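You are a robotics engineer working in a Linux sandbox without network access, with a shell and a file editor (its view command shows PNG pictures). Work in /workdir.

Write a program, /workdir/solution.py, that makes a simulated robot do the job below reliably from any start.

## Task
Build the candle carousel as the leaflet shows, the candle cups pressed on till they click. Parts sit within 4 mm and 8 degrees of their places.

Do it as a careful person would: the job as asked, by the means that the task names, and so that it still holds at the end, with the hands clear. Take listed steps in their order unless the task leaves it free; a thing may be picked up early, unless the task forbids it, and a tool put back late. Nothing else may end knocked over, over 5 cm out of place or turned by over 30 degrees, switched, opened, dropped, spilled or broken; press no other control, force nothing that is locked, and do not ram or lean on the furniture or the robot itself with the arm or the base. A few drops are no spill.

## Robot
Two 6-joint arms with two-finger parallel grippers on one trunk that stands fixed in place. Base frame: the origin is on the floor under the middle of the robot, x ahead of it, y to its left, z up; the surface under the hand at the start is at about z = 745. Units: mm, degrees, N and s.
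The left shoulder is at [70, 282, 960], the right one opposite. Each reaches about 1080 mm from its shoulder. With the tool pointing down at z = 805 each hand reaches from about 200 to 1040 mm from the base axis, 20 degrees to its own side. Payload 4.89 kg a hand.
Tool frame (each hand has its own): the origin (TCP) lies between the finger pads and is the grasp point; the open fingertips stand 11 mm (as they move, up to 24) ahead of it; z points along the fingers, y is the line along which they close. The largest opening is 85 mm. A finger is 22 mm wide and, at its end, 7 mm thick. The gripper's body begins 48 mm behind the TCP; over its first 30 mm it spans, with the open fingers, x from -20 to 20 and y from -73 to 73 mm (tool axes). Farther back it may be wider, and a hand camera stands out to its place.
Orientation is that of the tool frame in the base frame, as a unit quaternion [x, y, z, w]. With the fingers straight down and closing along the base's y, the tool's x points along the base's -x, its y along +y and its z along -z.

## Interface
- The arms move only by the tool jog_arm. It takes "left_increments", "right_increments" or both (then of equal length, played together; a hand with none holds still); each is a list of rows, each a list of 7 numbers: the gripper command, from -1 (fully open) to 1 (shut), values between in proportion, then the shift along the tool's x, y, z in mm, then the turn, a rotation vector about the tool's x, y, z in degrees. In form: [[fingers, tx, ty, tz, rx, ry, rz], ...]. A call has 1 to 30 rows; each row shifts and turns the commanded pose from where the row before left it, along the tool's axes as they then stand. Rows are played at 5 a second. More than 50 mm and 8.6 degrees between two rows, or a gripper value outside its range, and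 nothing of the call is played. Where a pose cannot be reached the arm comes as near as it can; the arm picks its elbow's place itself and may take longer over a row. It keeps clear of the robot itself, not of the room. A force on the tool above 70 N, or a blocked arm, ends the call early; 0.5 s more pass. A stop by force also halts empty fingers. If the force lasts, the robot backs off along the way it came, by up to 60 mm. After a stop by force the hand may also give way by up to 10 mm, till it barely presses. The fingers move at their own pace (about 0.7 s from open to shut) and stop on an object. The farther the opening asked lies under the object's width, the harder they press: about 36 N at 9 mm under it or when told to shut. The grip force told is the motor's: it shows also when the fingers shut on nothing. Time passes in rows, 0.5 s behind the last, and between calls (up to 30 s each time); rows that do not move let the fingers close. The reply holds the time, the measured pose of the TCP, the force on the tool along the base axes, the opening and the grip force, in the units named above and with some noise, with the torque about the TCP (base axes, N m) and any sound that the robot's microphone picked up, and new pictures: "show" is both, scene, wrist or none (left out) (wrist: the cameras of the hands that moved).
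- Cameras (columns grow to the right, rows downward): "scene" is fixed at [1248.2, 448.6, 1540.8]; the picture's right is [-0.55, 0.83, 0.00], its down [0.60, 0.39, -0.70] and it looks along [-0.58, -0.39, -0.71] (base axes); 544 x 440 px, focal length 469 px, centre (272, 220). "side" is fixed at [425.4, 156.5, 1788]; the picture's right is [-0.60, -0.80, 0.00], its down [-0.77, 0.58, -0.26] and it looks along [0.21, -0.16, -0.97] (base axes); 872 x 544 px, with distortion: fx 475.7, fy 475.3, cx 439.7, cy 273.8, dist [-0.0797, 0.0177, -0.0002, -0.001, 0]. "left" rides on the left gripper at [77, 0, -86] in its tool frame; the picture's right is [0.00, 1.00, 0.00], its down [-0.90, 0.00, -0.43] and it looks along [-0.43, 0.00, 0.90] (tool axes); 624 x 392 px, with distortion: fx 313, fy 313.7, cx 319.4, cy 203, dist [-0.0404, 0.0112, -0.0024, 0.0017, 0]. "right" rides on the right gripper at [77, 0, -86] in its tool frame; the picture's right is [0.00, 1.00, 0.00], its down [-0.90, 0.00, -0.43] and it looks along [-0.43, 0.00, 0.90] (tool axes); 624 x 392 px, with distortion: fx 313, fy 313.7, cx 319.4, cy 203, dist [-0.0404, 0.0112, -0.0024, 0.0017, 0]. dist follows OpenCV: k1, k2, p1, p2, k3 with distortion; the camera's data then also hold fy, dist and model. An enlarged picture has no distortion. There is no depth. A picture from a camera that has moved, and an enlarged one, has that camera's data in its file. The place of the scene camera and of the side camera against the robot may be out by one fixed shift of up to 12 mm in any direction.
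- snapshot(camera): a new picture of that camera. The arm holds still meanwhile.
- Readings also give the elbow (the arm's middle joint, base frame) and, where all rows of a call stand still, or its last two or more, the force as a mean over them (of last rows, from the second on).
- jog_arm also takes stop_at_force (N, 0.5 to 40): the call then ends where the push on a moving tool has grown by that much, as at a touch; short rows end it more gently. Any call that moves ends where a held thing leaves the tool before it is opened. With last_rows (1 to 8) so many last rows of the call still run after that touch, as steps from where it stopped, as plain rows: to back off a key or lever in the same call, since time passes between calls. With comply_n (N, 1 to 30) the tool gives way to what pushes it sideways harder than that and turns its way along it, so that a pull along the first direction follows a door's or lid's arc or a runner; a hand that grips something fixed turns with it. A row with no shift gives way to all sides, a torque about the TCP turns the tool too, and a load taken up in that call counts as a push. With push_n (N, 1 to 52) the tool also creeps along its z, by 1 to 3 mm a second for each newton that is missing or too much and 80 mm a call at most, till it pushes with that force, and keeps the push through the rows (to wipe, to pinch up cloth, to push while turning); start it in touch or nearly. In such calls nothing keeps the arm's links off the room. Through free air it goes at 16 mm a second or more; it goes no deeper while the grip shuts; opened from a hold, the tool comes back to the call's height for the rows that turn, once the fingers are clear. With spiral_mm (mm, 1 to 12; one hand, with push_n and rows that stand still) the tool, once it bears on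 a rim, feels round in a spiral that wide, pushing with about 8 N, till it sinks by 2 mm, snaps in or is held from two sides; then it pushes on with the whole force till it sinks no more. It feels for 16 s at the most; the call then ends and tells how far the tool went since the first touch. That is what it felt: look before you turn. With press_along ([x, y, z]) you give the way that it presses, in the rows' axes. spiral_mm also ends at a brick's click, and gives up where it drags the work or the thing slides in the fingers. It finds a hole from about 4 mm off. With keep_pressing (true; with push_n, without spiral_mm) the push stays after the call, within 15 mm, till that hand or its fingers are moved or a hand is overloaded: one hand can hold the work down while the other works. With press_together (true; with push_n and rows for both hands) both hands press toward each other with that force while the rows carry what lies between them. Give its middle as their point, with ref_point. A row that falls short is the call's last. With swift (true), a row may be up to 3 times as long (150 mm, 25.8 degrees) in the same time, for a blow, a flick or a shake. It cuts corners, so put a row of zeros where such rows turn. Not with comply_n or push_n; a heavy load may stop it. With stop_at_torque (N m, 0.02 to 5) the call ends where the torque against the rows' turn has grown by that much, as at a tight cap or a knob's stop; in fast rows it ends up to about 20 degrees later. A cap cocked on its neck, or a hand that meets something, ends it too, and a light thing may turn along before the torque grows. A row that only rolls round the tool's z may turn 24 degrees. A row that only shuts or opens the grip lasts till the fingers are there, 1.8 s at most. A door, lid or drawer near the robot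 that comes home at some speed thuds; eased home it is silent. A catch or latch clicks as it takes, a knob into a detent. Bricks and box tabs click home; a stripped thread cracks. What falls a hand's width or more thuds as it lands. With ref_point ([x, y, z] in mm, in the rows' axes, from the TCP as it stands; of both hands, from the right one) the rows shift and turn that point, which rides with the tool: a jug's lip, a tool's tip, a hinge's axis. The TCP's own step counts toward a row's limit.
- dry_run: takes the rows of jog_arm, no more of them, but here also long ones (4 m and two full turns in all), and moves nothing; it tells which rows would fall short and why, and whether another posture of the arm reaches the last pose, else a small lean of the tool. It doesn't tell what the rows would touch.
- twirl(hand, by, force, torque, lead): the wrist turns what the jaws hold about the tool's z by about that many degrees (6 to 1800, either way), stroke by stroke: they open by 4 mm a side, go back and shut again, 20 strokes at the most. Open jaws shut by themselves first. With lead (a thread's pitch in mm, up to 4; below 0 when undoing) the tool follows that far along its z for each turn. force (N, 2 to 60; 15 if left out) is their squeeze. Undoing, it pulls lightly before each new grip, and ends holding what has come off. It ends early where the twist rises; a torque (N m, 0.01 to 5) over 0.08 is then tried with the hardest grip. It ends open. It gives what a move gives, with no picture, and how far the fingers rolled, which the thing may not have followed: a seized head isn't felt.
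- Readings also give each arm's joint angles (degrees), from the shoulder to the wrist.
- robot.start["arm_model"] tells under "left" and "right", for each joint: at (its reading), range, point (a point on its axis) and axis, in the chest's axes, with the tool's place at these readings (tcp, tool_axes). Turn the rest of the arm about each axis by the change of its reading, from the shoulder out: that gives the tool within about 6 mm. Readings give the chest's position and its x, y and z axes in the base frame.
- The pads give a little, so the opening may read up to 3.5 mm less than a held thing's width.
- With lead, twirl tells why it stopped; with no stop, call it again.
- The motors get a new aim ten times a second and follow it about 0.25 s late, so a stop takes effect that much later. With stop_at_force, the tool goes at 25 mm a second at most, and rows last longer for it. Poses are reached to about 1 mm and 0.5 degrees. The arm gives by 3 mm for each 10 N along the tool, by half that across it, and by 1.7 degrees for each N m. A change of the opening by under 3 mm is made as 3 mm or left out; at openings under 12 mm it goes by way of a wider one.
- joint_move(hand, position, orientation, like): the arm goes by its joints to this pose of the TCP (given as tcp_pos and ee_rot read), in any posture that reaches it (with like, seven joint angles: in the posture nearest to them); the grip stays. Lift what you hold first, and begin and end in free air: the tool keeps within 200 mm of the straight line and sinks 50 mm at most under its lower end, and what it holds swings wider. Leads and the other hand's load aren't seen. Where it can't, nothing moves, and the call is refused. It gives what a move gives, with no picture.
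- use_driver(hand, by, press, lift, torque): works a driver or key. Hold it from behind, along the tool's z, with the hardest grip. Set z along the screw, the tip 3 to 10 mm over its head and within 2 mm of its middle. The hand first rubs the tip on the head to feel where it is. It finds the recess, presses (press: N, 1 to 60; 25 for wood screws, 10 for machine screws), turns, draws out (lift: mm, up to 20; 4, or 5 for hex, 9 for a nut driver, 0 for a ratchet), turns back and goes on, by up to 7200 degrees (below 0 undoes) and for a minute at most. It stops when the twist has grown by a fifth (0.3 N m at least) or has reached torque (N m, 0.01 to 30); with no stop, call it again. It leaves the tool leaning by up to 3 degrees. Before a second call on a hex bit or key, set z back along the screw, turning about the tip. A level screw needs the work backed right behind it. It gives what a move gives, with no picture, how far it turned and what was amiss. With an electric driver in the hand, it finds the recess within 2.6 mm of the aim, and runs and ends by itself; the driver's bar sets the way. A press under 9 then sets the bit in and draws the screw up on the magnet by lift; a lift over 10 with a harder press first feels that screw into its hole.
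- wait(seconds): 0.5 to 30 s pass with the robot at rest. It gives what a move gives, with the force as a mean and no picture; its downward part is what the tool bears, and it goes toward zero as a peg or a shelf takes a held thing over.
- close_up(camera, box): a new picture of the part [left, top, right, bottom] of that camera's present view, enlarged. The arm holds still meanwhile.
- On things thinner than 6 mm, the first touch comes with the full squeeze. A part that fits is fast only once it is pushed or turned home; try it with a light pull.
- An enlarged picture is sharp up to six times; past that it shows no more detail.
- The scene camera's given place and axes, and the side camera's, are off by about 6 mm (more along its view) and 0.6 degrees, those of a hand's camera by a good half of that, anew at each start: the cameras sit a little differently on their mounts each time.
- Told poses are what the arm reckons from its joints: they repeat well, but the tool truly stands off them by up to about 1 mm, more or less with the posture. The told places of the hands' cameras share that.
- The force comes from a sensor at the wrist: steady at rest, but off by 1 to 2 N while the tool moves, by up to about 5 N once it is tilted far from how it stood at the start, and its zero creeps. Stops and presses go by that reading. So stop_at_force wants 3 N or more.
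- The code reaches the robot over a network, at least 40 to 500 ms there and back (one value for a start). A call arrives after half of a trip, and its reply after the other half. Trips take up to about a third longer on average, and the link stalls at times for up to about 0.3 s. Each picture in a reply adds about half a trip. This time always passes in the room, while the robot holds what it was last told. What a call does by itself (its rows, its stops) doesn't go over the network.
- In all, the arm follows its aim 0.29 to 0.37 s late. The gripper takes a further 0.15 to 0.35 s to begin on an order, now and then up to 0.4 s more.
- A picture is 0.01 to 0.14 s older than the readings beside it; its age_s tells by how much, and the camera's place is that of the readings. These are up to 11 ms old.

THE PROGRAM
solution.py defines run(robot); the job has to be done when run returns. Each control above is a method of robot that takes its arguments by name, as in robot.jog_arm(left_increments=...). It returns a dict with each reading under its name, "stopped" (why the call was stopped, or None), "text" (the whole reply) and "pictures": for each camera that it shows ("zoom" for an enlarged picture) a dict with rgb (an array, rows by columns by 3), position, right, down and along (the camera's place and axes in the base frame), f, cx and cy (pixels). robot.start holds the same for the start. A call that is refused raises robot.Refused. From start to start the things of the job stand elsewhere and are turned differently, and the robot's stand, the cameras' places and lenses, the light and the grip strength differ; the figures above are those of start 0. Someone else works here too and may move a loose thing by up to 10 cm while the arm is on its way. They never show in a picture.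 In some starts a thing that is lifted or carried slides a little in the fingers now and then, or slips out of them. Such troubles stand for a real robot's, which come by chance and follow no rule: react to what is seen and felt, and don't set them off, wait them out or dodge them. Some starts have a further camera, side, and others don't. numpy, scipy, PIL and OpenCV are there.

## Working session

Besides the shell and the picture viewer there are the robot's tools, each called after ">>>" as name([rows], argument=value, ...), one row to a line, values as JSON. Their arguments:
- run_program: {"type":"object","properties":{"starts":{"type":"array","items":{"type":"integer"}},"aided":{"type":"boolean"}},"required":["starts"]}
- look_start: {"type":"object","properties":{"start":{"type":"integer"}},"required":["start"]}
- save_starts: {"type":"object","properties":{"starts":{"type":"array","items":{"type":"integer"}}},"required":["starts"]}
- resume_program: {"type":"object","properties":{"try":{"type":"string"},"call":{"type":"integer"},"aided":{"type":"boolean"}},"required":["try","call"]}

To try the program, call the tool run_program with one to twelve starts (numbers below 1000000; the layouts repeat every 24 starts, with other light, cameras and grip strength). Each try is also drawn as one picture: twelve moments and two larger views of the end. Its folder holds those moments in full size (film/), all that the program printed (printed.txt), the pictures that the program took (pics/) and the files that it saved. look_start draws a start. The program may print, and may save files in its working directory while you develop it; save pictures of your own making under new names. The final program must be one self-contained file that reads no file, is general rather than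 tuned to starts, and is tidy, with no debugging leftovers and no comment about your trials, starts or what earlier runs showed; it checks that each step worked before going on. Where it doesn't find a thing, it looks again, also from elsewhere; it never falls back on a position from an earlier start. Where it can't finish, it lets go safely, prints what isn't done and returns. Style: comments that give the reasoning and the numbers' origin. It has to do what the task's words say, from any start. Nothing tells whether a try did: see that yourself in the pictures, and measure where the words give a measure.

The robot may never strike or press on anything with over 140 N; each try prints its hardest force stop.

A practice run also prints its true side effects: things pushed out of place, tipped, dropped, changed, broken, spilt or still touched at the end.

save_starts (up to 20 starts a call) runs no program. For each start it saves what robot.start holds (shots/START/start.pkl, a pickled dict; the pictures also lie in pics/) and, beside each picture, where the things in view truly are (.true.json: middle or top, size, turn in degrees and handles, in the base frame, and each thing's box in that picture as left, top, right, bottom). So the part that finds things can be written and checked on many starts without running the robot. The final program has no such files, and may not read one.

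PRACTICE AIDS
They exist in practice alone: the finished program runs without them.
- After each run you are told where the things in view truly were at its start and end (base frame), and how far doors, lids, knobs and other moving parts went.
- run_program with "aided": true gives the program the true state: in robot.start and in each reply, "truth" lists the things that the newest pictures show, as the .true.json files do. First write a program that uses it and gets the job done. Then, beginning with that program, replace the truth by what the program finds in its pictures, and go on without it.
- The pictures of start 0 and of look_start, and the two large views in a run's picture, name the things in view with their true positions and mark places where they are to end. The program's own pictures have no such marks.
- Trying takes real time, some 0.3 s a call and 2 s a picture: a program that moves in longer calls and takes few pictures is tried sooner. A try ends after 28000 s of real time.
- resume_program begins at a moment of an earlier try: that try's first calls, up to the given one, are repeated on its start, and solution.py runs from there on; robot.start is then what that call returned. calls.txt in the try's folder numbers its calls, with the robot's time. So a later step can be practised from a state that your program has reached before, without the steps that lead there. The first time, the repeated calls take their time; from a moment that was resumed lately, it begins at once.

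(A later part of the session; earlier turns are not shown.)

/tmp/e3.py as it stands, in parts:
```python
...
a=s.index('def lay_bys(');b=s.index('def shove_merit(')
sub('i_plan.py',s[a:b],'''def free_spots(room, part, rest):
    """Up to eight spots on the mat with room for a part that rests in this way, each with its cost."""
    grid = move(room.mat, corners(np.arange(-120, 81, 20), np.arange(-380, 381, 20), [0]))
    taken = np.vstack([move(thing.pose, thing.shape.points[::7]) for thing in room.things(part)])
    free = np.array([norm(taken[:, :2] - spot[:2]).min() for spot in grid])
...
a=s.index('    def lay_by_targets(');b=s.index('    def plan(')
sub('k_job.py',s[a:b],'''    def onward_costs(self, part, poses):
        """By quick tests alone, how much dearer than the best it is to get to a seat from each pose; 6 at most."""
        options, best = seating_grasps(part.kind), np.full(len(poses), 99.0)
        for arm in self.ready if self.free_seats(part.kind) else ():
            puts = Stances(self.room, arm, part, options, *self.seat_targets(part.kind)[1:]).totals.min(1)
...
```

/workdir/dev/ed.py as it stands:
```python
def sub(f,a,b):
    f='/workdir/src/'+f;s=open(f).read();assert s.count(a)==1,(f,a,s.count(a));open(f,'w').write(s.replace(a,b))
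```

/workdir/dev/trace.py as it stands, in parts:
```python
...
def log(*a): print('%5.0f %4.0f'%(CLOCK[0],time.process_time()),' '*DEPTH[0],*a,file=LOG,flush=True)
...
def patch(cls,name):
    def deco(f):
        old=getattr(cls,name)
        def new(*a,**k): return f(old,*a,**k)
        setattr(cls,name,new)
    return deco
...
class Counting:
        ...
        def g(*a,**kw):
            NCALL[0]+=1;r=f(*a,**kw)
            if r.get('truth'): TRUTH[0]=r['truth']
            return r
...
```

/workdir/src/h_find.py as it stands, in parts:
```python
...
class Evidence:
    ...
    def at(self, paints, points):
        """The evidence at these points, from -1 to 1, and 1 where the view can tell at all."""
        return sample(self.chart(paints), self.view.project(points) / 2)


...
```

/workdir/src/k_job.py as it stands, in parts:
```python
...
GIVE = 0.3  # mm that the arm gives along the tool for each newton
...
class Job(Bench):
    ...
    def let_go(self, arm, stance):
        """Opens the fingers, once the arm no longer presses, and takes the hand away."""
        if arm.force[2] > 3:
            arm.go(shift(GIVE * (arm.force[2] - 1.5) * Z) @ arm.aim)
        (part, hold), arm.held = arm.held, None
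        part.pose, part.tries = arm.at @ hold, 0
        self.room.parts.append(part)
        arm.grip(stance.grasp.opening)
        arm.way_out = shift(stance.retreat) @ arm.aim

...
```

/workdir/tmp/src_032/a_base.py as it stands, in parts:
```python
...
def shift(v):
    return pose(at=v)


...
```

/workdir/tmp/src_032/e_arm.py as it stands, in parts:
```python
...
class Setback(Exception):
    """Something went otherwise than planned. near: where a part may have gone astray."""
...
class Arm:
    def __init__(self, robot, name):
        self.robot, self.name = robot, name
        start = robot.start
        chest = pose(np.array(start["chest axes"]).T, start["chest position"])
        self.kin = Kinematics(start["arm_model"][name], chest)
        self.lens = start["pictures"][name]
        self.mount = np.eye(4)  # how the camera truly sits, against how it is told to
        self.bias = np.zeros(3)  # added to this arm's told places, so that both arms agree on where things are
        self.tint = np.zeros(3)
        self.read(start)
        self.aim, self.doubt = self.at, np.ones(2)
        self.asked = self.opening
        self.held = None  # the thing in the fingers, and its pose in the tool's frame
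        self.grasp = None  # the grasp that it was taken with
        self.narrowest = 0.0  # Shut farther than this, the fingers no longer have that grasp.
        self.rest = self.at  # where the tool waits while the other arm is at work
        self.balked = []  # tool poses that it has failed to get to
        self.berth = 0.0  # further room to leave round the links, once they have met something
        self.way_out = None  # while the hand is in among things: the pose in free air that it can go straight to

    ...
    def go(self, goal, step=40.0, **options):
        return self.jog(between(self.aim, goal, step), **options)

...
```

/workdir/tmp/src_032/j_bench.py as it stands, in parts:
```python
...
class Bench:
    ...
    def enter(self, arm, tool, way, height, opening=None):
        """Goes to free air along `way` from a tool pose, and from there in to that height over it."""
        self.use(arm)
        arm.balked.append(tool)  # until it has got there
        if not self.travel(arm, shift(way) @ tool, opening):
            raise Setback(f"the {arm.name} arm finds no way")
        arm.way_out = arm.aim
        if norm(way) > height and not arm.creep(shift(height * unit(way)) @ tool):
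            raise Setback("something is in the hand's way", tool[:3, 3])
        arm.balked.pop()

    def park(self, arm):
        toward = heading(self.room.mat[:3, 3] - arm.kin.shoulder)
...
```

```bash
cd /workdir; ls runs | tail -12; for d in runs/034_*; do echo == $d; grep -E "AT |^ *[0-9]+ +[0-9]+ +go |follow base" $d/log.txt | cut -c1-230 | head -40; done | head -120
```

```text
032_start1379
032_start1381
032_start1386
032_start1388
032_start1391
033_start1351
033_start1353
033_start1370
033_start1386
034_start1351
034_start1370
034_start1386
== runs/034_start1351
  267   69   follow base True [-0.1  0.5  0.  -0.   0.   0. ] yaw -0 
  272   70   follow base True [-0.2 -0.1  0.  -0.   0.  -0. ] yaw 0 
  279   70   go True off [-0.2 -0.4  7. ] F [-1.9  1.1 10.2] w 20.9
  281   70   go False off [-0.1 -0.4  8.3] F [-3.4  1.2 15.1] w 20.9
  282   70   go False off [ 0.3 -0.5  8.2] F [-4.5  1.9 17.8] w 20.9
  284   70   go True off [ 0.3 -0.5 -0.8] F [ 0.9 -1.8  6.1] w 20.9
  284   70   AT pressed [('chime candle', [608.0, 193.0, 752.0], 90), ('chime candle', [903.0, 357.0, 782.0], 0), ('chime candle', [791.0, 392.0, 782.0], 0), ('spindle', [766.0, -144.0, 824.0], 1)] tcp [881.4  -8.7 803.3] aim [881
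  285   70   AT eased [('chime candle', [608.0, 193.0, 752.0], 90), ('chime candle', [903.0, 357.0, 782.0], 0), ('chime candle', [791.0, 392.0, 782.0], 0), ('spindle', [766.0, -144.0, 824.0], 1)] tcp [881.4  -8.6 803.3] aim [881.2
  288   70   AT opened [('chime candle', [608.0, 193.0, 752.0], 90), ('chime candle', [903.0, 357.0, 782.0], 0), ('chime candle', [791.0, 392.0, 782.0], 0), ('spindle', [766.0, -144.0, 824.0], 1)] tcp [881.4  -8.6 803.3] aim [881.
  291   70   AT left [('chime candle', [608.0, 193.0, 752.0], 90), ('chime candle', [903.0, 357.0, 782.0], 0), ('chime candle', [791.0, 392.0, 782.0], 0), ('spindle', [766.0, -144.0, 824.0], 1)] tcp [880.7  -8.2 850.3] aim [881.1 
  319   72   follow base True [ 0.2 -0.4  0.  -0.   0.  -0.1] yaw -0 
  325   73   follow base True [ 0.   0.2  0.  -0.   0.  -0.1] yaw -0 
  332   73   go True off [ 0.1 -0.1  7.4] F [-3.9  1.2 12. ] w 20.9
  333   73   go False off [ 0.  -0.1  9. ] F [-5.3  1.2 17. ] w 20.9
  335   73   go False off [0.1 0.2 8.9] F [-5.5  1.7 22.9] w 20.9
  336   73   go True off [ 0.2  0.1 -0.1] F [-1.8  0.   7.6] w 20.9
  336   73   AT pressed [('chime candle', [608.0, 193.0, 752.0], 90), ('chime candle', [903.0, 357.0, 782.0], 0), ('chime candle', [791.0, 392.0, 782.0], 0), ('spindle', [766.0, -144.0, 824.0], 1)] tcp [776.4  54.2 802.3] aim [776
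  338   73   AT eased [('chime candle', [608.0, 193.0, 752.0], 90), ('chime candle', [903.0, 357.0, 782.0], 0), ('chime candle', [791.0, 392.0, 782.0], 0), ('spindle', [766.0, -144.0, 824.0], 1)] tcp [776.4  54.2 802.4] aim [776.3
  340   73   AT opened [('chime candle', [608.0, 193.0, 752.0], 90), ('chime candle', [903.0, 357.0, 782.0], 0), ('chime candle', [791.0, 392.0, 782.0], 0), ('spindle', [766.0, -144.0, 824.0], 1)] tcp [776.4  54.2 802.4] aim [776.
  344   73   AT left [('chime candle', [608.0, 193.0, 752.0], 90), ('chime candle', [903.0, 357.0, 782.0], 0), ('chime candle', [791.0, 392.0, 782.0], 0), ('spindle', [766.0, -144.0, 824.0], 1)] tcp [776.4  54.1 849.6] aim [776.3 
  372   75   follow base True [ 0.6  1.8 -0.   0.   0.  -0.7] yaw 0 
  377   76   follow base True [-0.1 -0.2  0.  -0.   0.   0. ] yaw 0 
  384   76   go True off [ 0.1 -0.1  7.4] F [-3.   1.7 12.1] w 20.4
  385   76   go False off [ 0.3 -0.2  8.8] F [-4.   2.3 17.4] w 20.4
  387   76   go False off [ 0.2 -0.1  8.4] F [-4.5  3.5 20.1] w 20.4
  388   76   go True off [ 0.4 -0.2 -0.5] F [-0.9  1.7  7.5] w 20.4
  388   76   AT pressed [('chime candle', [608.0, 193.0, 752.0], 90), ('chime candle', [903.0, 357.0, 782.0], 0), ('chime candle', [791.0, 392.0, 782.0], 0), ('spindle', [766.0, -144.0, 824.0], 1)] tcp [775.2 -72.2 803.1] aim [774
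  390   76   AT eased [('chime candle', [608.0, 193.0, 752.0], 90), ('chime candle', [903.0, 357.0, 782.0], 0), ('chime candle', [791.0, 392.0, 782.0], 0), ('spindle', [766.0, -144.0, 824.0], 1)] tcp [775.2 -72.2 803.1] aim [774.9
  392   76   AT opened [('chime candle', [608.0, 193.0, 752.0], 90), ('chime candle', [903.0, 357.0, 782.0], 0), ('chime candle', [791.0, 392.0, 782.0], 0), ('spindle', [766.0, -144.0, 824.0], 1)] tcp [775.2 -72.2 803.1] aim [775.
  396   76   AT left [('chime candle', [608.0, 193.0, 752.0], 90), ('chime candle', [903.0, 357.0, 782.0], 0), ('chime candle', [791.0, 392.0, 782.0], 0), ('spindle', [766.0, -144.0, 824.0], 1)] tcp [774.8 -71.8 860.7] aim [775.  
== runs/034_start1370
  241   68   follow base True [ 0.1 -0.2  0.  -0.   0.   0. ] yaw -0 
  246   68   follow base True [ 0.2  0.3  0.   0.  -0.   0. ] yaw -0 
  253   68   go True off [-0.2  0.1  7.4] F [-2.6  1.1 10.1] w 20.8
  254   68   go False off [-0.3  0.1  9.1] F [-4.4  1.3 15. ] w 20.8
  256   68   go False off [ 0.1  0.1 11. ] F [-5.5  1.8 21.8] w 20.8
  257   68   go False off [ 0.3 -0.4 10. ] F [-6.8  3.  24.8] w 20.8
  259   68   go True off [ 0.4 -0.4 -1.9] F [-0.2  0.   9. ] w 20.8
  259   68   AT pressed [('chime candle', [739.0, 158.0, 782.0], 0), ('chime candle', [937.0, 69.0, 782.0], 0), ('chime candle', [642.0, 265.0, 782.0], 0), ('spindle', [766.0, -194.0, 824.0], 1)] tcp [881.4 -59.1 802.9] aim [881.1
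  260   68   AT eased [('chime candle', [739.0, 158.0, 782.0], 0), ('chime candle', [937.0, 69.0, 782.0], 0), ('chime candle', [642.0, 265.0, 782.0], 0), ('spindle', [766.0, -194.0, 824.0], 1)] tcp [881.4 -59.1 802.9] aim [881.1 -
  263   68   AT opened [('chime candle', [739.0, 158.0, 782.0], 0), ('chime candle', [937.0, 69.0, 782.0], 0), ('chime candle', [642.0, 265.0, 782.0], 0), ('spindle', [766.0, -194.0, 824.0], 1)] tcp [881.4 -59.1 802.9] aim [881.2 
  266   68   AT left [('chime candle', [739.0, 158.0, 782.0], 0), ('chime candle', [937.0, 69.0, 782.0], 0), ('chime candle', [642.0, 265.0, 782.0], 0), ('spindle', [766.0, -194.0, 824.0], 1)] tcp [880.6 -58.8 849.1] aim [881.1 -5
  292   70   follow base True [ 0.3 -0.4  0.  -0.  -0.  -0.3] yaw -0 
  297   71   follow base True [ 0.2  0.4  0.  -0.   0.  -0.3] yaw 0 
  304   71   go True off [0.3 0.  7.3] F [ 0.4  0.4 11.4] w 20.8
  305   71   go False off [ 0.2 -0.1  9.1] F [-1.2  1.2 17. ] w 20.8
  306   71   go False off [-0.2 -0.   8.6] F [-1.1  1.6 17.8] w 20.8
  308   71   go True off [-0.1 -0.2 -0.5] F [-2.1  1.3  8.7] w 20.8
  308   71   AT pressed [('chime candle', [739.0, 158.0, 782.0], 0), ('chime candle', [937.0, 69.0, 782.0], 0), ('chime candle', [642.0, 265.0, 782.0], 0), ('spindle', [766.0, -194.0, 824.0], 1)] tcp [771.6   3.9 804.5] aim [771.7
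  309   71   AT eased [('chime candle', [739.0, 158.0, 782.0], 0), ('chime candle', [937.0, 69.0, 782.0], 0), ('chime candle', [642.0, 265.0, 782.0], 0), ('spindle', [766.0, -194.0, 824.0], 1)] tcp [771.7   3.9 804.5] aim [771.7  
  312   71   AT opened [('chime candle', [739.0, 158.0, 782.0], 0), ('chime candle', [937.0, 69.0, 782.0], 0), ('chime candle', [642.0, 265.0, 782.0], 0), ('spindle', [766.0, -194.0, 824.0], 1)] tcp [771.7   3.8 804.5] aim [771.7 
  315   71   AT left [('chime candle', [739.0, 158.0, 782.0], 0), ('chime candle', [937.0, 69.0, 782.0], 0), ('chime candle', [642.0, 265.0, 782.0], 0), ('spindle', [766.0, -194.0, 824.0], 1)] tcp [771.5   4.1 851.7] aim [771.7   
  344   73   follow base True [ 0.1 -0.3 -0.  -0.   0.   0.2] yaw -0 
  350   74   follow base True [ 0.   0.3 -0.   0.   0.   0.1] yaw 0 
  356   74   go True off [-0.5 -0.   6.2] F [-2.2  1.5  9.8] w 20.8
  358   74   go True off [-0.2 -0.2  5.7] F [-4.8  2.3 10.5] w 20.8
  359   74   go True off [-0.2 -0.2 -0.3] F [-0.6  0.3  3.7] w 20.8
  359   74   AT pressed [('chime candle', [739.0, 158.0, 782.0], 0), ('chime candle', [937.0, 69.0, 782.0], 0), ('chime candle', [642.0, 265.0, 782.0], 0), ('spindle', [766.0, -194.0, 824.0], 1)] tcp [ 770.4 -124.3  803.7] aim [ 7
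  360   74   AT eased [('chime candle', [739.0, 158.0, 782.0], 0), ('chime candle', [937.0, 69.0, 782.0], 0), ('chime candle', [642.0, 265.0, 782.0], 0), ('spindle', [766.0, -194.0, 824.0], 1)] tcp [ 770.4 -124.3  803.7] aim [ 770
  362   74   AT opened [('chime candle', [739.0, 158.0, 782.0], 0), ('chime candle', [937.0, 69.0, 782.0], 0), ('chime candle', [642.0, 265.0, 782.0], 0), ('spindle', [766.0, -194.0, 824.0], 1)] tcp [ 770.5 -124.1  802.9] aim [ 77
  366   74   AT left [('chime candle', [739.0, 158.0, 782.0], 0), ('chime candle', [937.0, 69.0, 782.0], 0), ('chime candle', [642.0, 265.0, 782.0], 0), ('spindle', [766.0, -194.0, 824.0], 1)] tcp [ 770.9 -124.2  852.1] aim [ 770.
== runs/034_start1386
  241   75   follow base True [ 0.1  0.2 -0.  -0.   0.   0.1] yaw -0 
  246   75   follow base True [ 0.2  0.1 -0.   0.  -0.   0.1] yaw -0 
  253   75   go True off [-0.3 -0.5  6.5] F [-3.8  0.8  9.8] w 20.8
  254   75   go False off [-0.  -0.3  8.6] F [-4.9  1.1 14.7] w 20.8
  255   75   go False off [-0.  -0.4  8.4] F [-3.2 -0.4 18.1] w 20.8
  257   75   go True off [ 0.1 -0.4 -0.6] F [-3.   0.6  7.4] w 20.8
  257   75   AT pressed [('chime candle', [936.0, 180.0, 782.0], 0), ('chime candle', [783.0, 215.0, 782.0], 0), ('chime candle', [633.0, 377.0, 773.0], 0), ('spindle', [766.0, -144.0, 824.0], 1)] tcp [879.6  -9.1 803.1] aim [879.
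  258   75   AT eased [('chime candle', [936.0, 180.0, 782.0], 0), ('chime candle', [783.0, 215.0, 782.0], 0), ('chime candle', [633.0, 377.0, 773.0], 0), ('spindle', [766.0, -144.0, 824.0], 1)] tcp [879.7  -9.1 803.1] aim [879.6 
  261   75   AT opened [('chime candle', [936.0, 180.0, 782.0], 0), ('chime candle', [783.0, 215.0, 782.0], 0), ('chime candle', [633.0, 377.0, 773.0], 0), ('spindle', [766.0, -144.0, 824.0], 1)] tcp [879.6  -9.1 803.1] aim [879.6
  264   75   AT left [('chime candle', [936.0, 180.0, 782.0], 0), ('chime candle', [783.0, 215.0, 782.0], 0), ('chime candle', [633.0, 377.0, 773.0], 0), ('spindle', [766.0, -144.0, 824.0], 1)] tcp [879.3  -9.  849.9] aim [879.5  
  295   77   follow base True [-0.3 -0.1 -0.  -0.  -0.  -0.2] yaw 0 
  300   78   follow base True [ 0.1 -0.1 -0.   0.   0.  -0. ] yaw -0 
  307   78   go True off [-0.  -0.   6.3] F [-3.1  0.8 11.2] w 20.8
  308   78   go True off [ 0.2 -0.   5.8] F [-4.4  1.3 13.4] w 20.8
  310   78   go True off [ 0.3 -0.  -0.2] F [-1.5 -0.3  3.5] w 20.8
  310   78   AT pressed [('chime candle', [936.0, 180.0, 782.0], 0), ('chime candle', [783.0, 215.0, 782.0], 0), ('chime candle', [633.0, 377.0, 773.0], 0), ('spindle', [766.0, -144.0, 824.0], 1)] tcp [774.2  53.8 803.9] aim [774.
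  311   78   AT eased [('chime candle', [936.0, 180.0, 782.0], 0), ('chime candle', [783.0, 215.0, 782.0], 0), ('chime candle', [633.0, 377.0, 773.0], 0), ('spindle', [766.0, -144.0, 824.0], 1)] tcp [774.2  53.8 803.9] aim [774.  
  313   78   AT opened [('chime candle', [936.0, 180.0, 782.0], 0), ('chime candle', [783.0, 215.0, 782.0], 0), ('chime candle', [633.0, 377.0, 773.0], 0), ('spindle', [766.0, -144.0, 824.0], 1)] tcp [774.3  53.8 801.9] aim [774.1
  317   78   AT left [('chime candle', [936.0, 180.0, 782.0], 0), ('chime candle', [783.0, 215.0, 782.0], 0), ('chime candle', [633.0, 377.0, 773.0], 0), ('spindle', [766.0, -144.0, 824.0], 1)] tcp [774.1  54.1 851.5] aim [774.1  
  348   79   follow base True [ 0.3  0.1  0.   0.   0.  -0.1] yaw -0 
  355   80   follow base True [ 0.3  0.3 -0.   0.   0.   0. ] yaw 0 
  361   80   go True off [ 0.  -0.5  7.6] F [-4.2  0.3 11.5] w 20.8
  363   80   go False off [ 0.  -0.6  8.8] F [-2.8  0.3 17.9] w 20.8
  364   80   go False off [ 0.4 -0.4 11. ] F [-4.7  1.5 24.2] w 20.8
  366   80   go False off [ 0.1 -0.6 11.3] F [-6.1  1.8 28.2] w 20.8
  367   80   go True off [ 0.3 -0.7 -0.6] F [-2.  -1.  12.1] w 20.8
  367   80   AT pressed [('chime candle', [936.0, 180.0, 782.0], 0), ('chime candle', [783.0, 215.0, 782.0], 0), ('chime candle', [633.0, 377.0, 773.0], 0), ('spindle', [766.0, -144.0, 824.0], 1)] tcp [773.6 -74.2 802.5] aim [773.
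  368   80   AT eased [('chime candle', [936.0, 180.0, 782.0], 0), ('chime candle', [783.0, 215.0, 782.0], 0), ('chime candle', [633.0, 377.0, 773.0], 0), ('spindle', [766.0, -144.0, 824.0], 1)] tcp [773.7 -74.2 802.5] aim [773.4 
  371   80   AT opened [('chime candle', [936.0, 180.0, 782.0], 0), ('chime candle', [783.0, 215.0, 782.0], 0), ('chime candle', [633.0, 377.0, 773.0], 0), ('spindle', [766.0, -144.0, 824.0], 1)] tcp [773.7 -74.2 802.5] aim [773.5
  375   80   AT left [('chime candle', [936.0, 180.0, 782.0], 0), ('chime candle', [783.0, 215.0, 782.0], 0), ('chime candle', [633.0, 377.0, 773.0], 0), ('spindle', [766.0, -144.0, 824.0], 1)] tcp [773.7 -72.9 868. ] aim [773.6 -
```

```bash
cd /workdir; cat dev/ed.py; cat dev/an.sh; cat dev/smoke.sh; cat dev/build.py; grep -n "GIVE" src/*.py
```

```text
def sub(f,a,b):
    f='/workdir/src/'+f;s=open(f).read();assert s.count(a)==1,(f,a,s.count(a));open(f,'w').write(s.replace(a,b))
#!/bin/bash
# anomalies of a run
for d in /workdir/runs/$1_start*; do echo "=== $d"; grep -E '!!|no route|NOT VERIFIED|views [0-9]|TEXT|put_down|follow (base|cup|turntable|hub) False|sits .* False|search|Traceback|Error' $d/log.txt | grep -v "snap\|click" | cut -c1-${2:-150} | head -${3:-24}; tail -1 $d/log.txt; done
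#!/bin/bash
# runs solution.py against the kinematic stand-in (grey pictures): it must end tidily with "Not done"
cd /workdir/tmp; OMP_NUM_THREADS=1 python3 - <<'E'
import sys,runpy
sys.path.insert(0,'/workdir/dev')
from fake import Fake
runpy.run_path('/workdir/solution.py')['run'](Fake(0))
E
import sys,glob
src=''.join(open(f).read() for f in sorted(glob.glob('/workdir/src/*.py')))
for f in sys.argv[1:]: src+='\n\n'+open(f).read()
open('/workdir/solution.py','w').write(src)
src/k_job.py:7:GIVE = 0.3  # mm that the arm gives along the tool for each newton
src/k_job.py:208:            arm.go(shift(GIVE * (arm.force[2] - 1.5) * Z) @ arm.aim)
```

```bash
cd /workdir/dev; python3 - <<'E'
from ed import sub
sub('k_job.py','''        """Opens the fingers, once the arm no longer presses, and takes the hand away."""
        if arm.force[2] > 3:
            arm.go(shift(GIVE * (arm.force[2] - 1.5) * Z) @ arm.aim)
''','''        """Opens the fingers once the arm no longer presses: a finger that bears down would drag the work aside."""
        level = arm.at[2, 3]
        for _ in range(4):
            push = arm.force[2] - arm.tare
            if push < 1.5 or arm.at[2, 3] > level + 0.5:
                break
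            arm.go(shift(GIVE * push * Z) @ arm.aim)
''')
sub('j_bench.py','''            raise Setback("something is in the hand's way", tool[:3, 3])
        arm.balked.pop()
''','''            raise Setback("something is in the hand's way", tool[:3, 3])
        arm.balked.pop()
        arm.tare = arm.force[2]
''')
sub('e_arm.py','''        self.asked = self.opening
        self.held = None''','''        self.asked = self.opening
        self.tare = 0.0  # the upward force read in free air just above the work; the sensor's zero drifts
        self.held = None''')
E
cat >> trace.py <<'E'
@patch(Job,'let_go')
def _(old,j,arm,stance):
    k=arm.held[0].kind;f=arm.force[2];z=arm.at[2,3];g=Arm.grip
    def grip(a,o):
        log('let go',k,'F %.1f -> %.1f tare %.1f rose %.2f'%(f,a.force[2],a.tare,a.at[2,3]-z));g(a,o)
    Arm.grip=grip
    try: old(j,arm,stance)
    finally: Arm.grip=g
E
cd ..; python3 dev/build.py dev/trace.py; dev/smoke.sh; awk 'length>120' src/*.py
```

```text
Not done, as no hand camera gets a clear view of the base. Not in the carousel: 3 x cup, 1 x spindle, 1 x turntable, 3 x tree, 3 x candle, 1 x hub, 6 x vane, 1 x finial.
```

>>> run_program(starts=[1393,1395,1398,1399,1400,1401,1404,1406,1407,1408], aided=true)

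```text
start 1393: the program ran to its end; ended at 1119 s after 593 calls; force stops 0; side effects: none; picture: runs/035_start1393/film.png
truly, at the start (base frame, mm): chime candle middle [766.0, 267.0, 782.0], turned 10.0 degrees; chime candle middle [793.0, 131.0, 782.0], turned 172.0 degrees; chime candle middle [728.0, 161.0, 782.0], turned -169.0 degrees; spindle middle [766.0, -144.0, 824.0], turned -90.0 degrees; turntable middle [680.0, 353.0, 766.0], turned -166.0 degrees; fir tree middle [685.0, 120.0, 778.0], turned 167.0 degrees; fir tree middle [687.0, -221.0, 778.0], turned 44.0 degrees; fir tree middle [732.0, -261.0, 778.0], turned 51.0 degrees; fan hub middle [698.0, -406.0, 770.0], turned -114.0 degrees; fan vane middle [959.0, 272.0, 751.0], turned 78.0 degrees; fan vane middle [869.0, 140.0, 760.0], turned 54.0 degrees; fan vane middle [815.0, 324.0, 760.0], turned 84.0 degrees; fan vane middle [755.0, -308.0, 760.0], turned 0.0 degrees; fan vane middle [862.0, -180.0, 764.0], turned -70.0 degrees; fan vane middle [816.0, -389.0, 760.0], turned 30.0 degrees; finial middle [928.0, -180.0, 770.0], turned 163.0 degrees
truly, at the end (base frame, mm): chime candle middle [766.0, 267.0, 782.0], turned 10.0 degrees; chime candle middle [793.0, 131.0, 782.0], turned 172.0 degrees; chime candle middle [728.0, 161.0, 782.0], turned -169.0 degrees; spindle middle [814.0, -12.0, 842.0], turned -100.0 degrees; turntable middle [682.0, -100.0, 766.0], turned 32.0 degrees; fir tree middle [685.0, 120.0, 778.0], turned 167.0 degrees; fir tree middle [687.0, -221.0, 778.0], turned 44.0 degrees; fir tree middle [732.0, -261.0, 778.0], turned 51.0 degrees; fan hub middle [698.0, -406.0, 770.0], turned -114.0 degrees; fan vane middle [959.0, 272.0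, 751.0], turned 78.0 degrees; fan vane middle [869.0, 140.0, 760.0], turned 54.0 degrees; fan vane middle [815.0, 324.0, 760.0], turned 84.0 degrees; fan vane middle [755.0, -308.0, 760.0], turned 0.0 degrees; fan vane middle [862.0, -181.0, 760.0], turned -73.0 degrees; fan vane middle [816.0, -389.0, 760.0], turned 30.0 degrees; finial middle [928.0, -180.0, 770.0], turned 163.0 degrees
Setback: the base is not as it was.
Setback: the base is not as it was.
Not done, as the tries for the next part are used up. Not in the carousel: 1 x turntable, 3 x tree, 3 x candle, 1 x hub, 6 x vane, 1 x finial.

start 1395: the program ran to its end; ended at 1377 s after 744 calls; force stops 0; side effects: none; picture: runs/035_start1395/film.png
truly, at the start (base frame, mm): chime candle middle [630.0, 75.0, 773.0], turned -120.0 degrees; chime candle middle [694.0, 20.0, 782.0], turned -3.0 degrees; chime candle middle [677.0, 261.0, 782.0], turned 38.0 degrees; spindle middle [766.0, -144.0, 824.0], turned -90.0 degrees; turntable middle [683.0, 398.0, 766.0], turned -39.0 degrees; fir tree middle [656.0, -158.0, 778.0], turned 31.0 degrees; fir tree middle [714.0, -168.0, 778.0], turned -72.0 degrees; fir tree middle [695.0, -208.0, 778.0], turned -171.0 degrees; fan hub middle [800.0, -424.0, 770.0], turned 103.0 degrees; fan vane middle [840.0, 320.0, 760.0], turned 20.0 degrees; fan vane middle [831.0, 127.0, 766.0], turned 25.0 degrees; fan vane middle [943.0, 317.0, 757.0], turned -40.0 degrees; fan vane middle [677.0, -340.0, 760.0], turned -42.0 degrees; fan vane middle [692.0, -433.0, 758.0], turned -17.0 degrees; fan vane middle [793.0, -335.0, 760.0], turned -169.0 degrees; finial middle [768.0, -261.0, 770.0], turned -7.0 degrees
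truly, at the end (base frame, mm): chime candle middle [774.0, -74.0, 809.0], turned -129.0 degrees; chime candle middle [885.0, -11.0, 809.0], turned -17.0 degrees; chime candle middle [775.0, 54.0, 809.0], turned 13.0 degrees; spindle middle [813.0, -10.0, 842.0], turned -81.0 degrees; turntable middle [812.0, -10.0, 812.0], turned -89.0 degrees; fir tree middle [829.0, 19.0, 830.0], turned 50.0 degrees; fir tree middle [830.0, -38.0, 830.0], turned -135.0 degrees; fir tree middle [780.0, -10.0, 831.0], turned -164.0 degrees; fan hub middle [814.0, -10.0, 910.0], turned 31.0 degrees; fan vane middle [756.0, 22.0, 908.0], turned 151.0 degrees; fan vane middle [813.0, 56.0, 907.0], turned 91.0 degrees; fan vane middle [757.0, -44.0, 907.0], turned -149.0 degrees; fan vane middle [871.0, 24.0, 906.0], turned 31.0 degrees; fan vane middle [815.0, -76.0, 907.0], turned -89.0 degrees; fan vane middle [872.0, -42.0, 906.0], turned -29.0 degrees; finial middle [814.0, -10.0, 934.0], turned 5.0 degrees
The carousel is built.

start 1398: the program ran to its end; ended at 1704 s after 754 calls; force stops 0; side effects: none; picture: runs/035_start1398/film.png
truly, at the start (base frame, mm): chime candle middle [917.0, -278.0, 782.0], turned 159.0 degrees; chime candle middle [763.0, -584.0, 773.0], turned -43.0 degrees; chime candle middle [904.0, -197.0, 782.0], turned 24.0 degrees; spindle middle [511.0, -573.0, 824.0], turned -135.0 degrees; turntable middle [810.0, -201.0, 766.0], turned -135.0 degrees; fir tree middle [415.0, -493.0, 778.0], turned -100.0 degrees; fir tree middle [611.0, -710.0, 778.0], turned -172.0 degrees; fir tree middle [478.0, -839.0, 778.0], turned -43.0 degrees; fan hub middle [299.0, -681.0, 770.0], turned -173.0 degrees; fan vane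 middle [556.0, -350.0, 760.0], turned 47.0 degrees; fan vane middle [710.0, -379.0, 765.0], turned 81.0 degrees; fan vane middle [836.0, -406.0, 765.0], turned -42.0 degrees; fan vane middle [418.0, -723.0, 760.0], turned -121.0 degrees; fan vane middle [540.0, -686.0, 760.0], turned -94.0 degrees; fan vane middle [535.0, -811.0, 756.0], turned -152.0 degrees; finial middle [448.0, -541.0, 770.0], turned -156.0 degrees
truly, at the end (base frame, mm): chime candle middle [690.0, -561.0, 809.0], turned 147.0 degrees; chime candle middle [566.0, -528.0, 809.0], turned -42.0 degrees; chime candle middle [657.0, -438.0, 809.0], turned 46.0 degrees; spindle middle [639.0, -509.0, 842.0], turned -112.0 degrees; turntable middle [639.0, -509.0, 812.0], turned -134.0 degrees; fir tree middle [671.0, -499.0, 830.0], turned -90.0 degrees; fir tree middle [631.0, -541.0, 831.0], turned 149.0 degrees; fir tree middle [615.0, -486.0, 831.0], turned -54.0 degrees; fan hub middle [640.0, -509.0, 910.0], turned -134.0 degrees; fan vane middle [594.0, -556.0, 907.0], turned -134.0 degrees; fan vane middle [687.0, -461.0, 907.0], turned 46.0 degrees; fan vane middle [704.0, -525.0, 907.0], turned -14.0 degrees; fan vane middle [623.0, -445.0, 906.0], turned 106.0 degrees; fan vane middle [658.0, -572.0, 907.0], turned -74.0 degrees; fan vane middle [577.0, -492.0, 906.0], turned 166.0 degrees; finial middle [641.0, -508.0, 934.0], turned -133.0 degrees
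Setback: the fingers have not shut squarely on a vane.
The carousel is built.

start 1399: the program ran to its end; ended at 1573 s after 765 calls; force stops 0; side effects: none; picture: runs/035_start1399/film.png
truly, at the start (base frame, mm): chime candle middle [608.0, 193.0, 752.0], turned 90.0 degrees; chime candle middle [903.0, 357.0, 782.0], turned -109.0 degrees; chime candle middle [791.0, 392.0, 782.0], turned 24.0 degrees; spindle middle [766.0, -144.0, 824.0], turned -90.0 degrees; turntable middle [697.0, 389.0, 766.0], turned 140.0 degrees; fir tree middle [688.0, 73.0, 778.0], turned -14.0 degrees; fir tree middle [729.0, -241.0, 778.0], turned 17.0 degrees; fir tree middle [796.0, -277.0, 778.0], turned -8.0 degrees; fan hub middle [794.0, -409.0, 770.0], turned 152.0 degrees; fan vane middle [798.0, 199.0, 760.0], turned 85.0 degrees; fan vane middle [892.0, 210.0, 760.0], turned 152.0 degrees; fan vane middle [880.0, 292.0, 760.0], turned -36.0 degrees; fan vane middle [919.0, -173.0, 759.0], turned -5.0 degrees; fan vane middle [660.0, -362.0, 760.0], turned 117.0 degrees; fan vane middle [826.0, -197.0, 760.0], turned 158.0 degrees; finial middle [668.0, -297.0, 770.0], turned 85.0 degrees
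truly, at the end (base frame, mm): chime candle middle [774.0, -76.0, 809.0], turned -72.0 degrees; chime candle middle [884.0, -11.0, 809.0], turned -123.0 degrees; chime candle middle [774.0, 53.0, 809.0], turned 46.0 degrees; spindle middle [812.0, -12.0, 842.0], turned -83.0 degrees; turntable middle [812.0, -11.0, 812.0], turned 151.0 degrees; fir tree middle [828.0, 17.0, 830.0], turned 50.0 degrees; fir tree middle [829.0, -40.0, 830.0], turned -37.0 degrees; fir tree middle [779.0, -12.0, 831.0], turned 10.0 degrees; fan hub middle [813.0, -13.0, 910.0], turned 91.0 degrees; fan vane middle [757.0, -46.0, 906.0], turned -149.0 degrees; fan vane middle [812.0, 53.0, 907.0], turned 91.0 degrees; fan vane middle [756.0, 20.0, 907.0], turned 151.0 degrees; fan vane middle [870.0, 21.0, 907.0], turned 31.0 degrees; fan vane middle [814.0, -79.0, 906.0], turned -89.0 degrees; fan vane middle [871.0, -45.0, 907.0], turned -29.0 degrees; finial middle [813.0, -13.0, 934.0], turned 98.0 degrees
Setback: a cup is no longer where it was.
The carousel is built.

start 1400: the program ran to its end; ended at 1670 s after 822 calls; force stops 0; side effects: none; picture: runs/035_start1400/film.png
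truly, at the start (base frame, mm): chime candle middle [830.0, 124.0, 782.0], turned -70.0 degrees; chime candle middle [862.0, 156.0, 782.0], turned -90.0 degrees; chime candle middle [667.0, -91.0, 782.0], turned -43.0 degrees; spindle middle [766.0, -144.0, 824.0], turned -90.0 degrees; turntable middle [668.0, 213.0, 766.0], turned -142.0 degrees; fir tree middle [681.0, 53.0, 778.0], turned -3.0 degrees; fir tree middle [683.0, -222.0, 778.0], turned 86.0 degrees; fir tree middle [758.0, -256.0, 778.0], turned -27.0 degrees; fan hub middle [688.0, -390.0, 770.0], turned -121.0 degrees; fan vane middle [732.0, 361.0, 760.0], turned 65.0 degrees; fan vane middle [797.0, 243.0, 760.0], turned -5.0 degrees; fan vane middle [829.0, 348.0, 760.0], turned -46.0 degrees; fan vane middle [864.0, -160.0, 771.0], turned 0.0 degrees; fan vane middle [632.0, -230.0, 757.0], turned -103.0 degrees; fan vane middle [856.0, -349.0, 760.0], turned 17.0 degrees; finial middle [809.0, -407.0, 770.0], turned 135.0 degrees
truly, at the end (base frame, mm): chime candle middle [775.0, -73.0, 809.0], turned 10.0 degrees; chime candle middle [775.0, 55.0, 809.0], turned -108.0 degrees; chime candle middle [885.0, -9.0, 809.0], turned -38.0 degrees; spindle middle [813.0, -10.0, 842.0], turned -12.0 degrees; turntable middle [812.0, -9.0, 812.0], turned -88.0 degrees; fir tree middle [828.0, 20.0, 830.0], turned 56.0 degrees; fir tree middle [830.0, -37.0, 830.0], turned 33.0 degrees; fir tree middle [780.0, -10.0, 831.0], turned -20.0 degrees; fan hub middle [814.0, -10.0, 910.0], turned 150.0 degrees; fan vane middle [814.0, 56.0, 907.0], turned 90.0 degrees; fan vane middle [757.0, -43.0, 907.0], turned -150.0 degrees; fan vane middle [757.0, 23.0, 907.0], turned 150.0 degrees; fan vane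 middle [871.0, -43.0, 906.0], turned -30.0 degrees; fan vane middle [814.0, -76.0, 907.0], turned -90.0 degrees; fan vane middle [871.0, 23.0, 906.0], turned 30.0 degrees; finial middle [814.0, -10.0, 934.0], turned 157.0 degrees
Setback: a spindle is no longer where it was.
Setback: a spindle lay where no grasp gets at it.
The carousel is built.

start 1401: the program ran to its end; ended at 1513 s after 763 calls; force stops 0; side effects: none; picture: runs/035_start1401/film.png
truly, at the start (base frame, mm): chime candle middle [880.0, 211.0, 782.0], turned 179.0 degrees; chime candle middle [951.0, 216.0, 773.0], turned -55.0 degrees; chime candle middle [858.0, 252.0, 782.0], turned -38.0 degrees; spindle middle [766.0, -144.0, 824.0], turned -90.0 degrees; turntable middle [749.0, 349.0, 766.0], turned 40.0 degrees; fir tree middle [800.0, 111.0, 778.0], turned 3.0 degrees; fir tree middle [657.0, -228.0, 778.0], turned 26.0 degrees; fir tree middle [684.0, -474.0, 755.0], turned 27.0 degrees; fan hub middle [804.0, -423.0, 770.0], turned -16.0 degrees; fan vane middle [663.0, 17.0, 760.0], turned 110.0 degrees; fan vane middle [771.0, 175.0, 765.0], turned -150.0 degrees; fan vane middle [870.0, 368.0, 760.0], turned -58.0 degrees; fan vane middle [871.0, -162.0, 765.0], turned 160.0 degrees; fan vane middle [687.0, -358.0, 760.0], turned -122.0 degrees; fan vane middle [833.0, -322.0, 761.0], turned 173.0 degrees; finial middle [754.0, -329.0, 770.0], turned 77.0 degrees
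truly, at the end (base frame, mm): chime candle middle [883.0, -7.0, 809.0], turned -164.0 degrees; chime candle middle [772.0, -69.0, 809.0], turned -123.0 degrees; chime candle middle [774.0, 59.0, 809.0], turned -51.0 degrees; spindle middle [811.0, -7.0, 842.0], turned -87.0 degrees; turntable middle [811.0, -6.0, 812.0], turned 29.0 degrees; fir tree middle [828.0, 22.0, 830.0], turned 91.0 degrees; fir tree middle [827.0, -35.0, 830.0], turned -9.0 degrees; fir tree middle [778.0, -6.0, 831.0], turned 72.0 degrees; fan hub middle [813.0, -7.0, 910.0], turned -93.0 degrees; fan vane middle [816.0, 59.0, 908.0], turned 87.0 degrees; fan vane middle [757.0, 29.0, 907.0], turned 147.0 degrees; fan vane middle [754.0, -37.0, 906.0], turned -153.0 degrees; fan vane middle [809.0, -73.0, 906.0], turned -93.0 degrees; fan vane middle [871.0, 23.0, 907.0], turned 27.0 degrees; fan vane middle [868.0, -43.0, 907.0], turned -33.0 degrees; finial middle [812.0, -7.0, 934.0], turned 86.0 degrees
Setback: a cup has slipped out of the fingers.
The carousel is built.

start 1404: the program ran to its end; ended at 1318 s after 724 calls; force stops 0; side effects: none; picture: runs/035_start1404/film.png
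truly, at the start (base frame, mm): chime candle middle [948.0, 159.0, 773.0], turned -67.0 degrees; chime candle middle [908.0, 187.0, 782.0], turned -95.0 degrees; chime candle middle [645.0, 47.0, 782.0], turned -30.0 degrees; spindle middle [766.0, -144.0, 824.0], turned -90.0 degrees; turntable middle [654.0, 367.0, 766.0], turned -145.0 degrees; fir tree middle [658.0, -36.0, 778.0], turned -120.0 degrees; fir tree middle [642.0, -236.0, 778.0], turned 21.0 degrees; fir tree middle [646.0, -370.0, 778.0], turned 99.0 degrees; fan hub middle [743.0, -436.0, 769.0], turned -160.0 degrees; fan vane middle [790.0, 378.0, 760.0], turned -24.0 degrees; fan vane middle [886.0, 342.0, 760.0], turned 27.0 degrees; fan vane middle [646.0, 220.0, 757.0], turned 153.0 degrees; fan vane middle [878.0, -201.0, 760.0], turned -91.0 degrees; fan vane middle [914.0, -320.0, 760.0], turned 173.0 degrees; fan vane middle [781.0, -283.0, 760.0], turned -123.0 degrees; finial middle [847.0, -336.0, 770.0], turned -47.0 degrees
truly, at the end (base frame, mm): chime candle middle [773.0, -74.0, 809.0], turned -131.0 degrees; chime candle middle [774.0, 54.0, 810.0], turned -114.0 degrees; chime candle middle [884.0, -10.0, 809.0], turned -43.0 degrees; spindle middle [811.0, -10.0, 842.0], turned -85.0 degrees; turntable middle [811.0, -10.0, 812.0], turned 150.0 degrees; fir tree middle [828.0, 18.0, 830.0], turned -54.0 degrees; fir tree middle [828.0, -39.0, 830.0], turned -27.0 degrees; fir tree middle [778.0, -10.0, 831.0], turned 118.0 degrees; fan hub middle [813.0, -10.0, 910.0], turned -92.0 degrees; fan vane middle [757.0, 25.0, 907.0], turned 148.0 degrees; fan vane middle [755.0, -41.0, 907.0], turned -152.0 degrees; fan vane middle [815.0, 56.0, 906.0], turned 88.0 degrees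; fan vane middle [869.0, -45.0, 907.0], turned -32.0 degrees; fan vane middle [811.0, -76.0, 907.0], turned -92.0 degrees; fan vane middle [871.0, 21.0, 906.0], turned 28.0 degrees; finial middle [813.0, -10.0, 934.0], turned 17.0 degrees
The carousel is built.

start 1406: the program ran to its end; ended at 1697 s after 789 calls; force stops 0; side effects: none; picture: runs/035_start1406/film.png
truly, at the start (base frame, mm): chime candle middle [647.0, 27.0, 782.0], turned -112.0 degrees; chime candle middle [671.0, -88.0, 782.0], turned 45.0 degrees; chime candle middle [667.0, -44.0, 782.0], turned 61.0 degrees; spindle middle [766.0, -144.0, 824.0], turned -90.0 degrees; turntable middle [648.0, 304.0, 766.0], turned -75.0 degrees; fir tree middle [971.0, -63.0, 756.0], turned -87.0 degrees; fir tree middle [939.0, -349.0, 778.0], turned -123.0 degrees; fir tree middle [708.0, -279.0, 778.0], turned -36.0 degrees; fan hub middle [670.0, -419.0, 770.0], turned -79.0 degrees; fan vane middle [812.0, 144.0, 762.0], turned 50.0 degrees; fan vane middle [864.0, 210.0, 771.0], turned 0.0 degrees; fan vane middle [865.0, 295.0, 760.0], turned 117.0 degrees; fan vane middle [827.0, -238.0, 766.0], turned -26.0 degrees; fan vane middle [658.0, -237.0, 760.0], turned 91.0 degrees; fan vane middle [799.0, -391.0, 760.0], turned 126.0 degrees; finial middle [975.0, -287.0, 754.0], turned -97.0 degrees
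truly, at the end (base frame, mm): chime candle middle [773.0, 55.0, 809.0], turned -110.0 degrees; chime candle middle [773.0, -74.0, 809.0], turned 40.0 degrees; chime candle middle [884.0, -10.0, 809.0], turned 97.0 degrees; spindle middle [811.0, -10.0, 842.0], turned -85.0 degrees; turntable middle [811.0, -10.0, 812.0], turned -91.0 degrees; fir tree middle [778.0, -9.0, 831.0], turned -13.0 degrees; fir tree middle [827.0, -39.0, 830.0], turned -6.0 degrees; fir tree middle [828.0, 18.0, 830.0], turned 3.0 degrees; fan hub middle [813.0, -10.0, 910.0], turned -151.0 degrees; fan vane middle [757.0, 24.0, 908.0], turned 149.0 degrees; fan vane middle [815.0, 56.0, 907.0], turned 89.0 degrees; fan vane middle [755.0, -42.0, 908.0], turned -152.0 degrees; fan vane middle [869.0, -45.0, 906.0], turned -31.0 degrees; fan vane middle [871.0, 21.0, 906.0], turned 29.0 degrees; fan vane middle [811.0, -76.0, 906.0], turned -92.0 degrees; finial middle [813.0, -10.0, 934.0], turned -149.0 degrees
The carousel is built.

start 1407: the program ran to its end; ended at 2258 s after 1124 calls; force stops 0; side effects: none; picture: runs/035_start1407/film.png
truly, at the start (base frame, mm): chime candle middle [686.0, 162.0, 782.0], turned -87.0 degrees; chime candle middle [683.0, 125.0, 782.0], turned -138.0 degrees; chime candle middle [915.0, 334.0, 782.0], turned 162.0 degrees; spindle middle [766.0, -144.0, 824.0], turned -90.0 degrees; turntable middle [686.0, 390.0, 766.0], turned 48.0 degrees; fir tree middle [660.0, -144.0, 778.0], turned -41.0 degrees; fir tree middle [938.0, -216.0, 778.0], turned 179.0 degrees; fir tree middle [999.0, -260.0, 755.0], turned -83.0 degrees; fan hub middle [743.0, -354.0, 770.0], turned -10.0 degrees; fan vane middle [756.0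, 200.0, 765.0], turned 17.0 degrees; fan vane middle [825.0, 366.0, 760.0], turned -86.0 degrees; fan vane middle [864.0, 280.0, 771.0], turned 0.0 degrees; fan vane middle [857.0, -415.0, 759.0], turned -98.0 degrees; fan vane middle [636.0, -239.0, 758.0], turned -106.0 degrees; fan vane middle [861.0, -315.0, 762.0], turned 108.0 degrees; finial middle [792.0, -190.0, 770.0], turned -67.0 degrees
truly, at the end (base frame, mm): chime candle middle [884.0, -9.0, 809.0], turned -40.0 degrees; chime candle middle [773.0, -73.0, 809.0], turned -158.0 degrees; chime candle middle [773.0, 55.0, 809.0], turned 149.0 degrees; spindle middle [811.0, -10.0, 842.0], turned -85.0 degrees; turntable middle [811.0, -10.0, 812.0], turned 27.0 degrees; fir tree middle [829.0, 18.0, 830.0], turned -18.0 degrees; fir tree middle [826.0, -39.0, 830.0], turned -89.0 degrees; fir tree middle [778.0, -8.0, 831.0], turned -99.0 degrees; fan hub middle [812.0, -10.0, 910.0], turned -91.0 degrees; fan vane middle [755.0, -43.0, 907.0], turned -151.0 degrees; fan vane middle [755.0, 23.0, 907.0], turned 149.0 degrees; fan vane middle [813.0, 56.0, 907.0], turned 89.0 degrees; fan vane middle [870.0, 22.0, 907.0], turned 29.0 degrees; fan vane middle [812.0, -76.0, 906.0], turned -91.0 degrees; fan vane middle [869.0, -44.0, 906.0], turned -31.0 degrees; finial middle [813.0, -10.0, 934.0], turned -51.0 degrees
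Setback: a cup is no longer where it was.
The carousel is built.

start 1408: the program ran to its end; ended at 1498 s after 753 calls; force stops 0; side effects: none; picture: runs/035_start1408/film.png
truly, at the start (base frame, mm): chime candle middle [631.0, 163.0, 773.0], turned 26.0 degrees; chime candle middle [821.0, 371.0, 782.0], turned 23.0 degrees; chime candle middle [882.0, 125.0, 782.0], turned -13.0 degrees; spindle middle [766.0, -144.0, 824.0], turned -90.0 degrees; turntable middle [670.0, 333.0, 766.0], turned -105.0 degrees; fir tree middle [684.0, 17.0, 778.0], turned -126.0 degrees; fir tree middle [858.0, -396.0, 778.0], turned 138.0 degrees; fir tree middle [991.0, -318.0, 755.0], turned 78.0 degrees; fan hub middle [736.0, -379.0, 770.0], turned -62.0 degrees; fan vane middle [647.0, -37.0, 757.0], turned -173.0 degrees; fan vane middle [910.0, 208.0, 760.0], turned -89.0 degrees; fan vane middle [794.0, 161.0, 760.0], turned 94.0 degrees; fan vane middle [651.0, -272.0, 758.0], turned 149.0 degrees; fan vane middle [855.0, -209.0, 760.0], turned 0.0 degrees; fan vane middle [742.0, -245.0, 760.0], turned 71.0 degrees; finial middle [885.0, -354.0, 770.0], turned 162.0 degrees
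truly, at the end (base frame, mm): chime candle middle [776.0, -74.0, 809.0], turned -2.0 degrees; chime candle middle [776.0, 54.0, 809.0], turned 31.0 degrees; chime candle middle [886.0, -10.0, 809.0], turned -20.0 degrees; spindle middle [814.0, -10.0, 842.0], turned -87.0 degrees; turntable middle [814.0, -10.0, 812.0], turned 151.0 degrees; fir tree middle [830.0, 19.0, 830.0], turned -68.0 degrees; fir tree middle [831.0, -39.0, 830.0], turned 108.0 degrees; fir tree middle [781.0, -10.0, 831.0], turned 3.0 degrees; fan hub middle [816.0, -10.0, 910.0], turned -149.0 degrees; fan vane middle [814.0, 56.0, 907.0], turned 91.0 degrees; fan vane middle [758.0, 21.0, 908.0], turned 151.0 degrees; fan vane middle [759.0, -45.0, 908.0], turned -149.0 degrees; fan vane middle [817.0, -76.0, 906.0], turned -89.0 degrees; fan vane middle [873.0, -42.0, 905.0], turned -29.0 degrees; fan vane middle [872.0, 24.0, 906.0], turned 31.0 degrees; finial middle [816.0, -11.0, 934.0], turned -178.0 degrees
The carousel is built.
```

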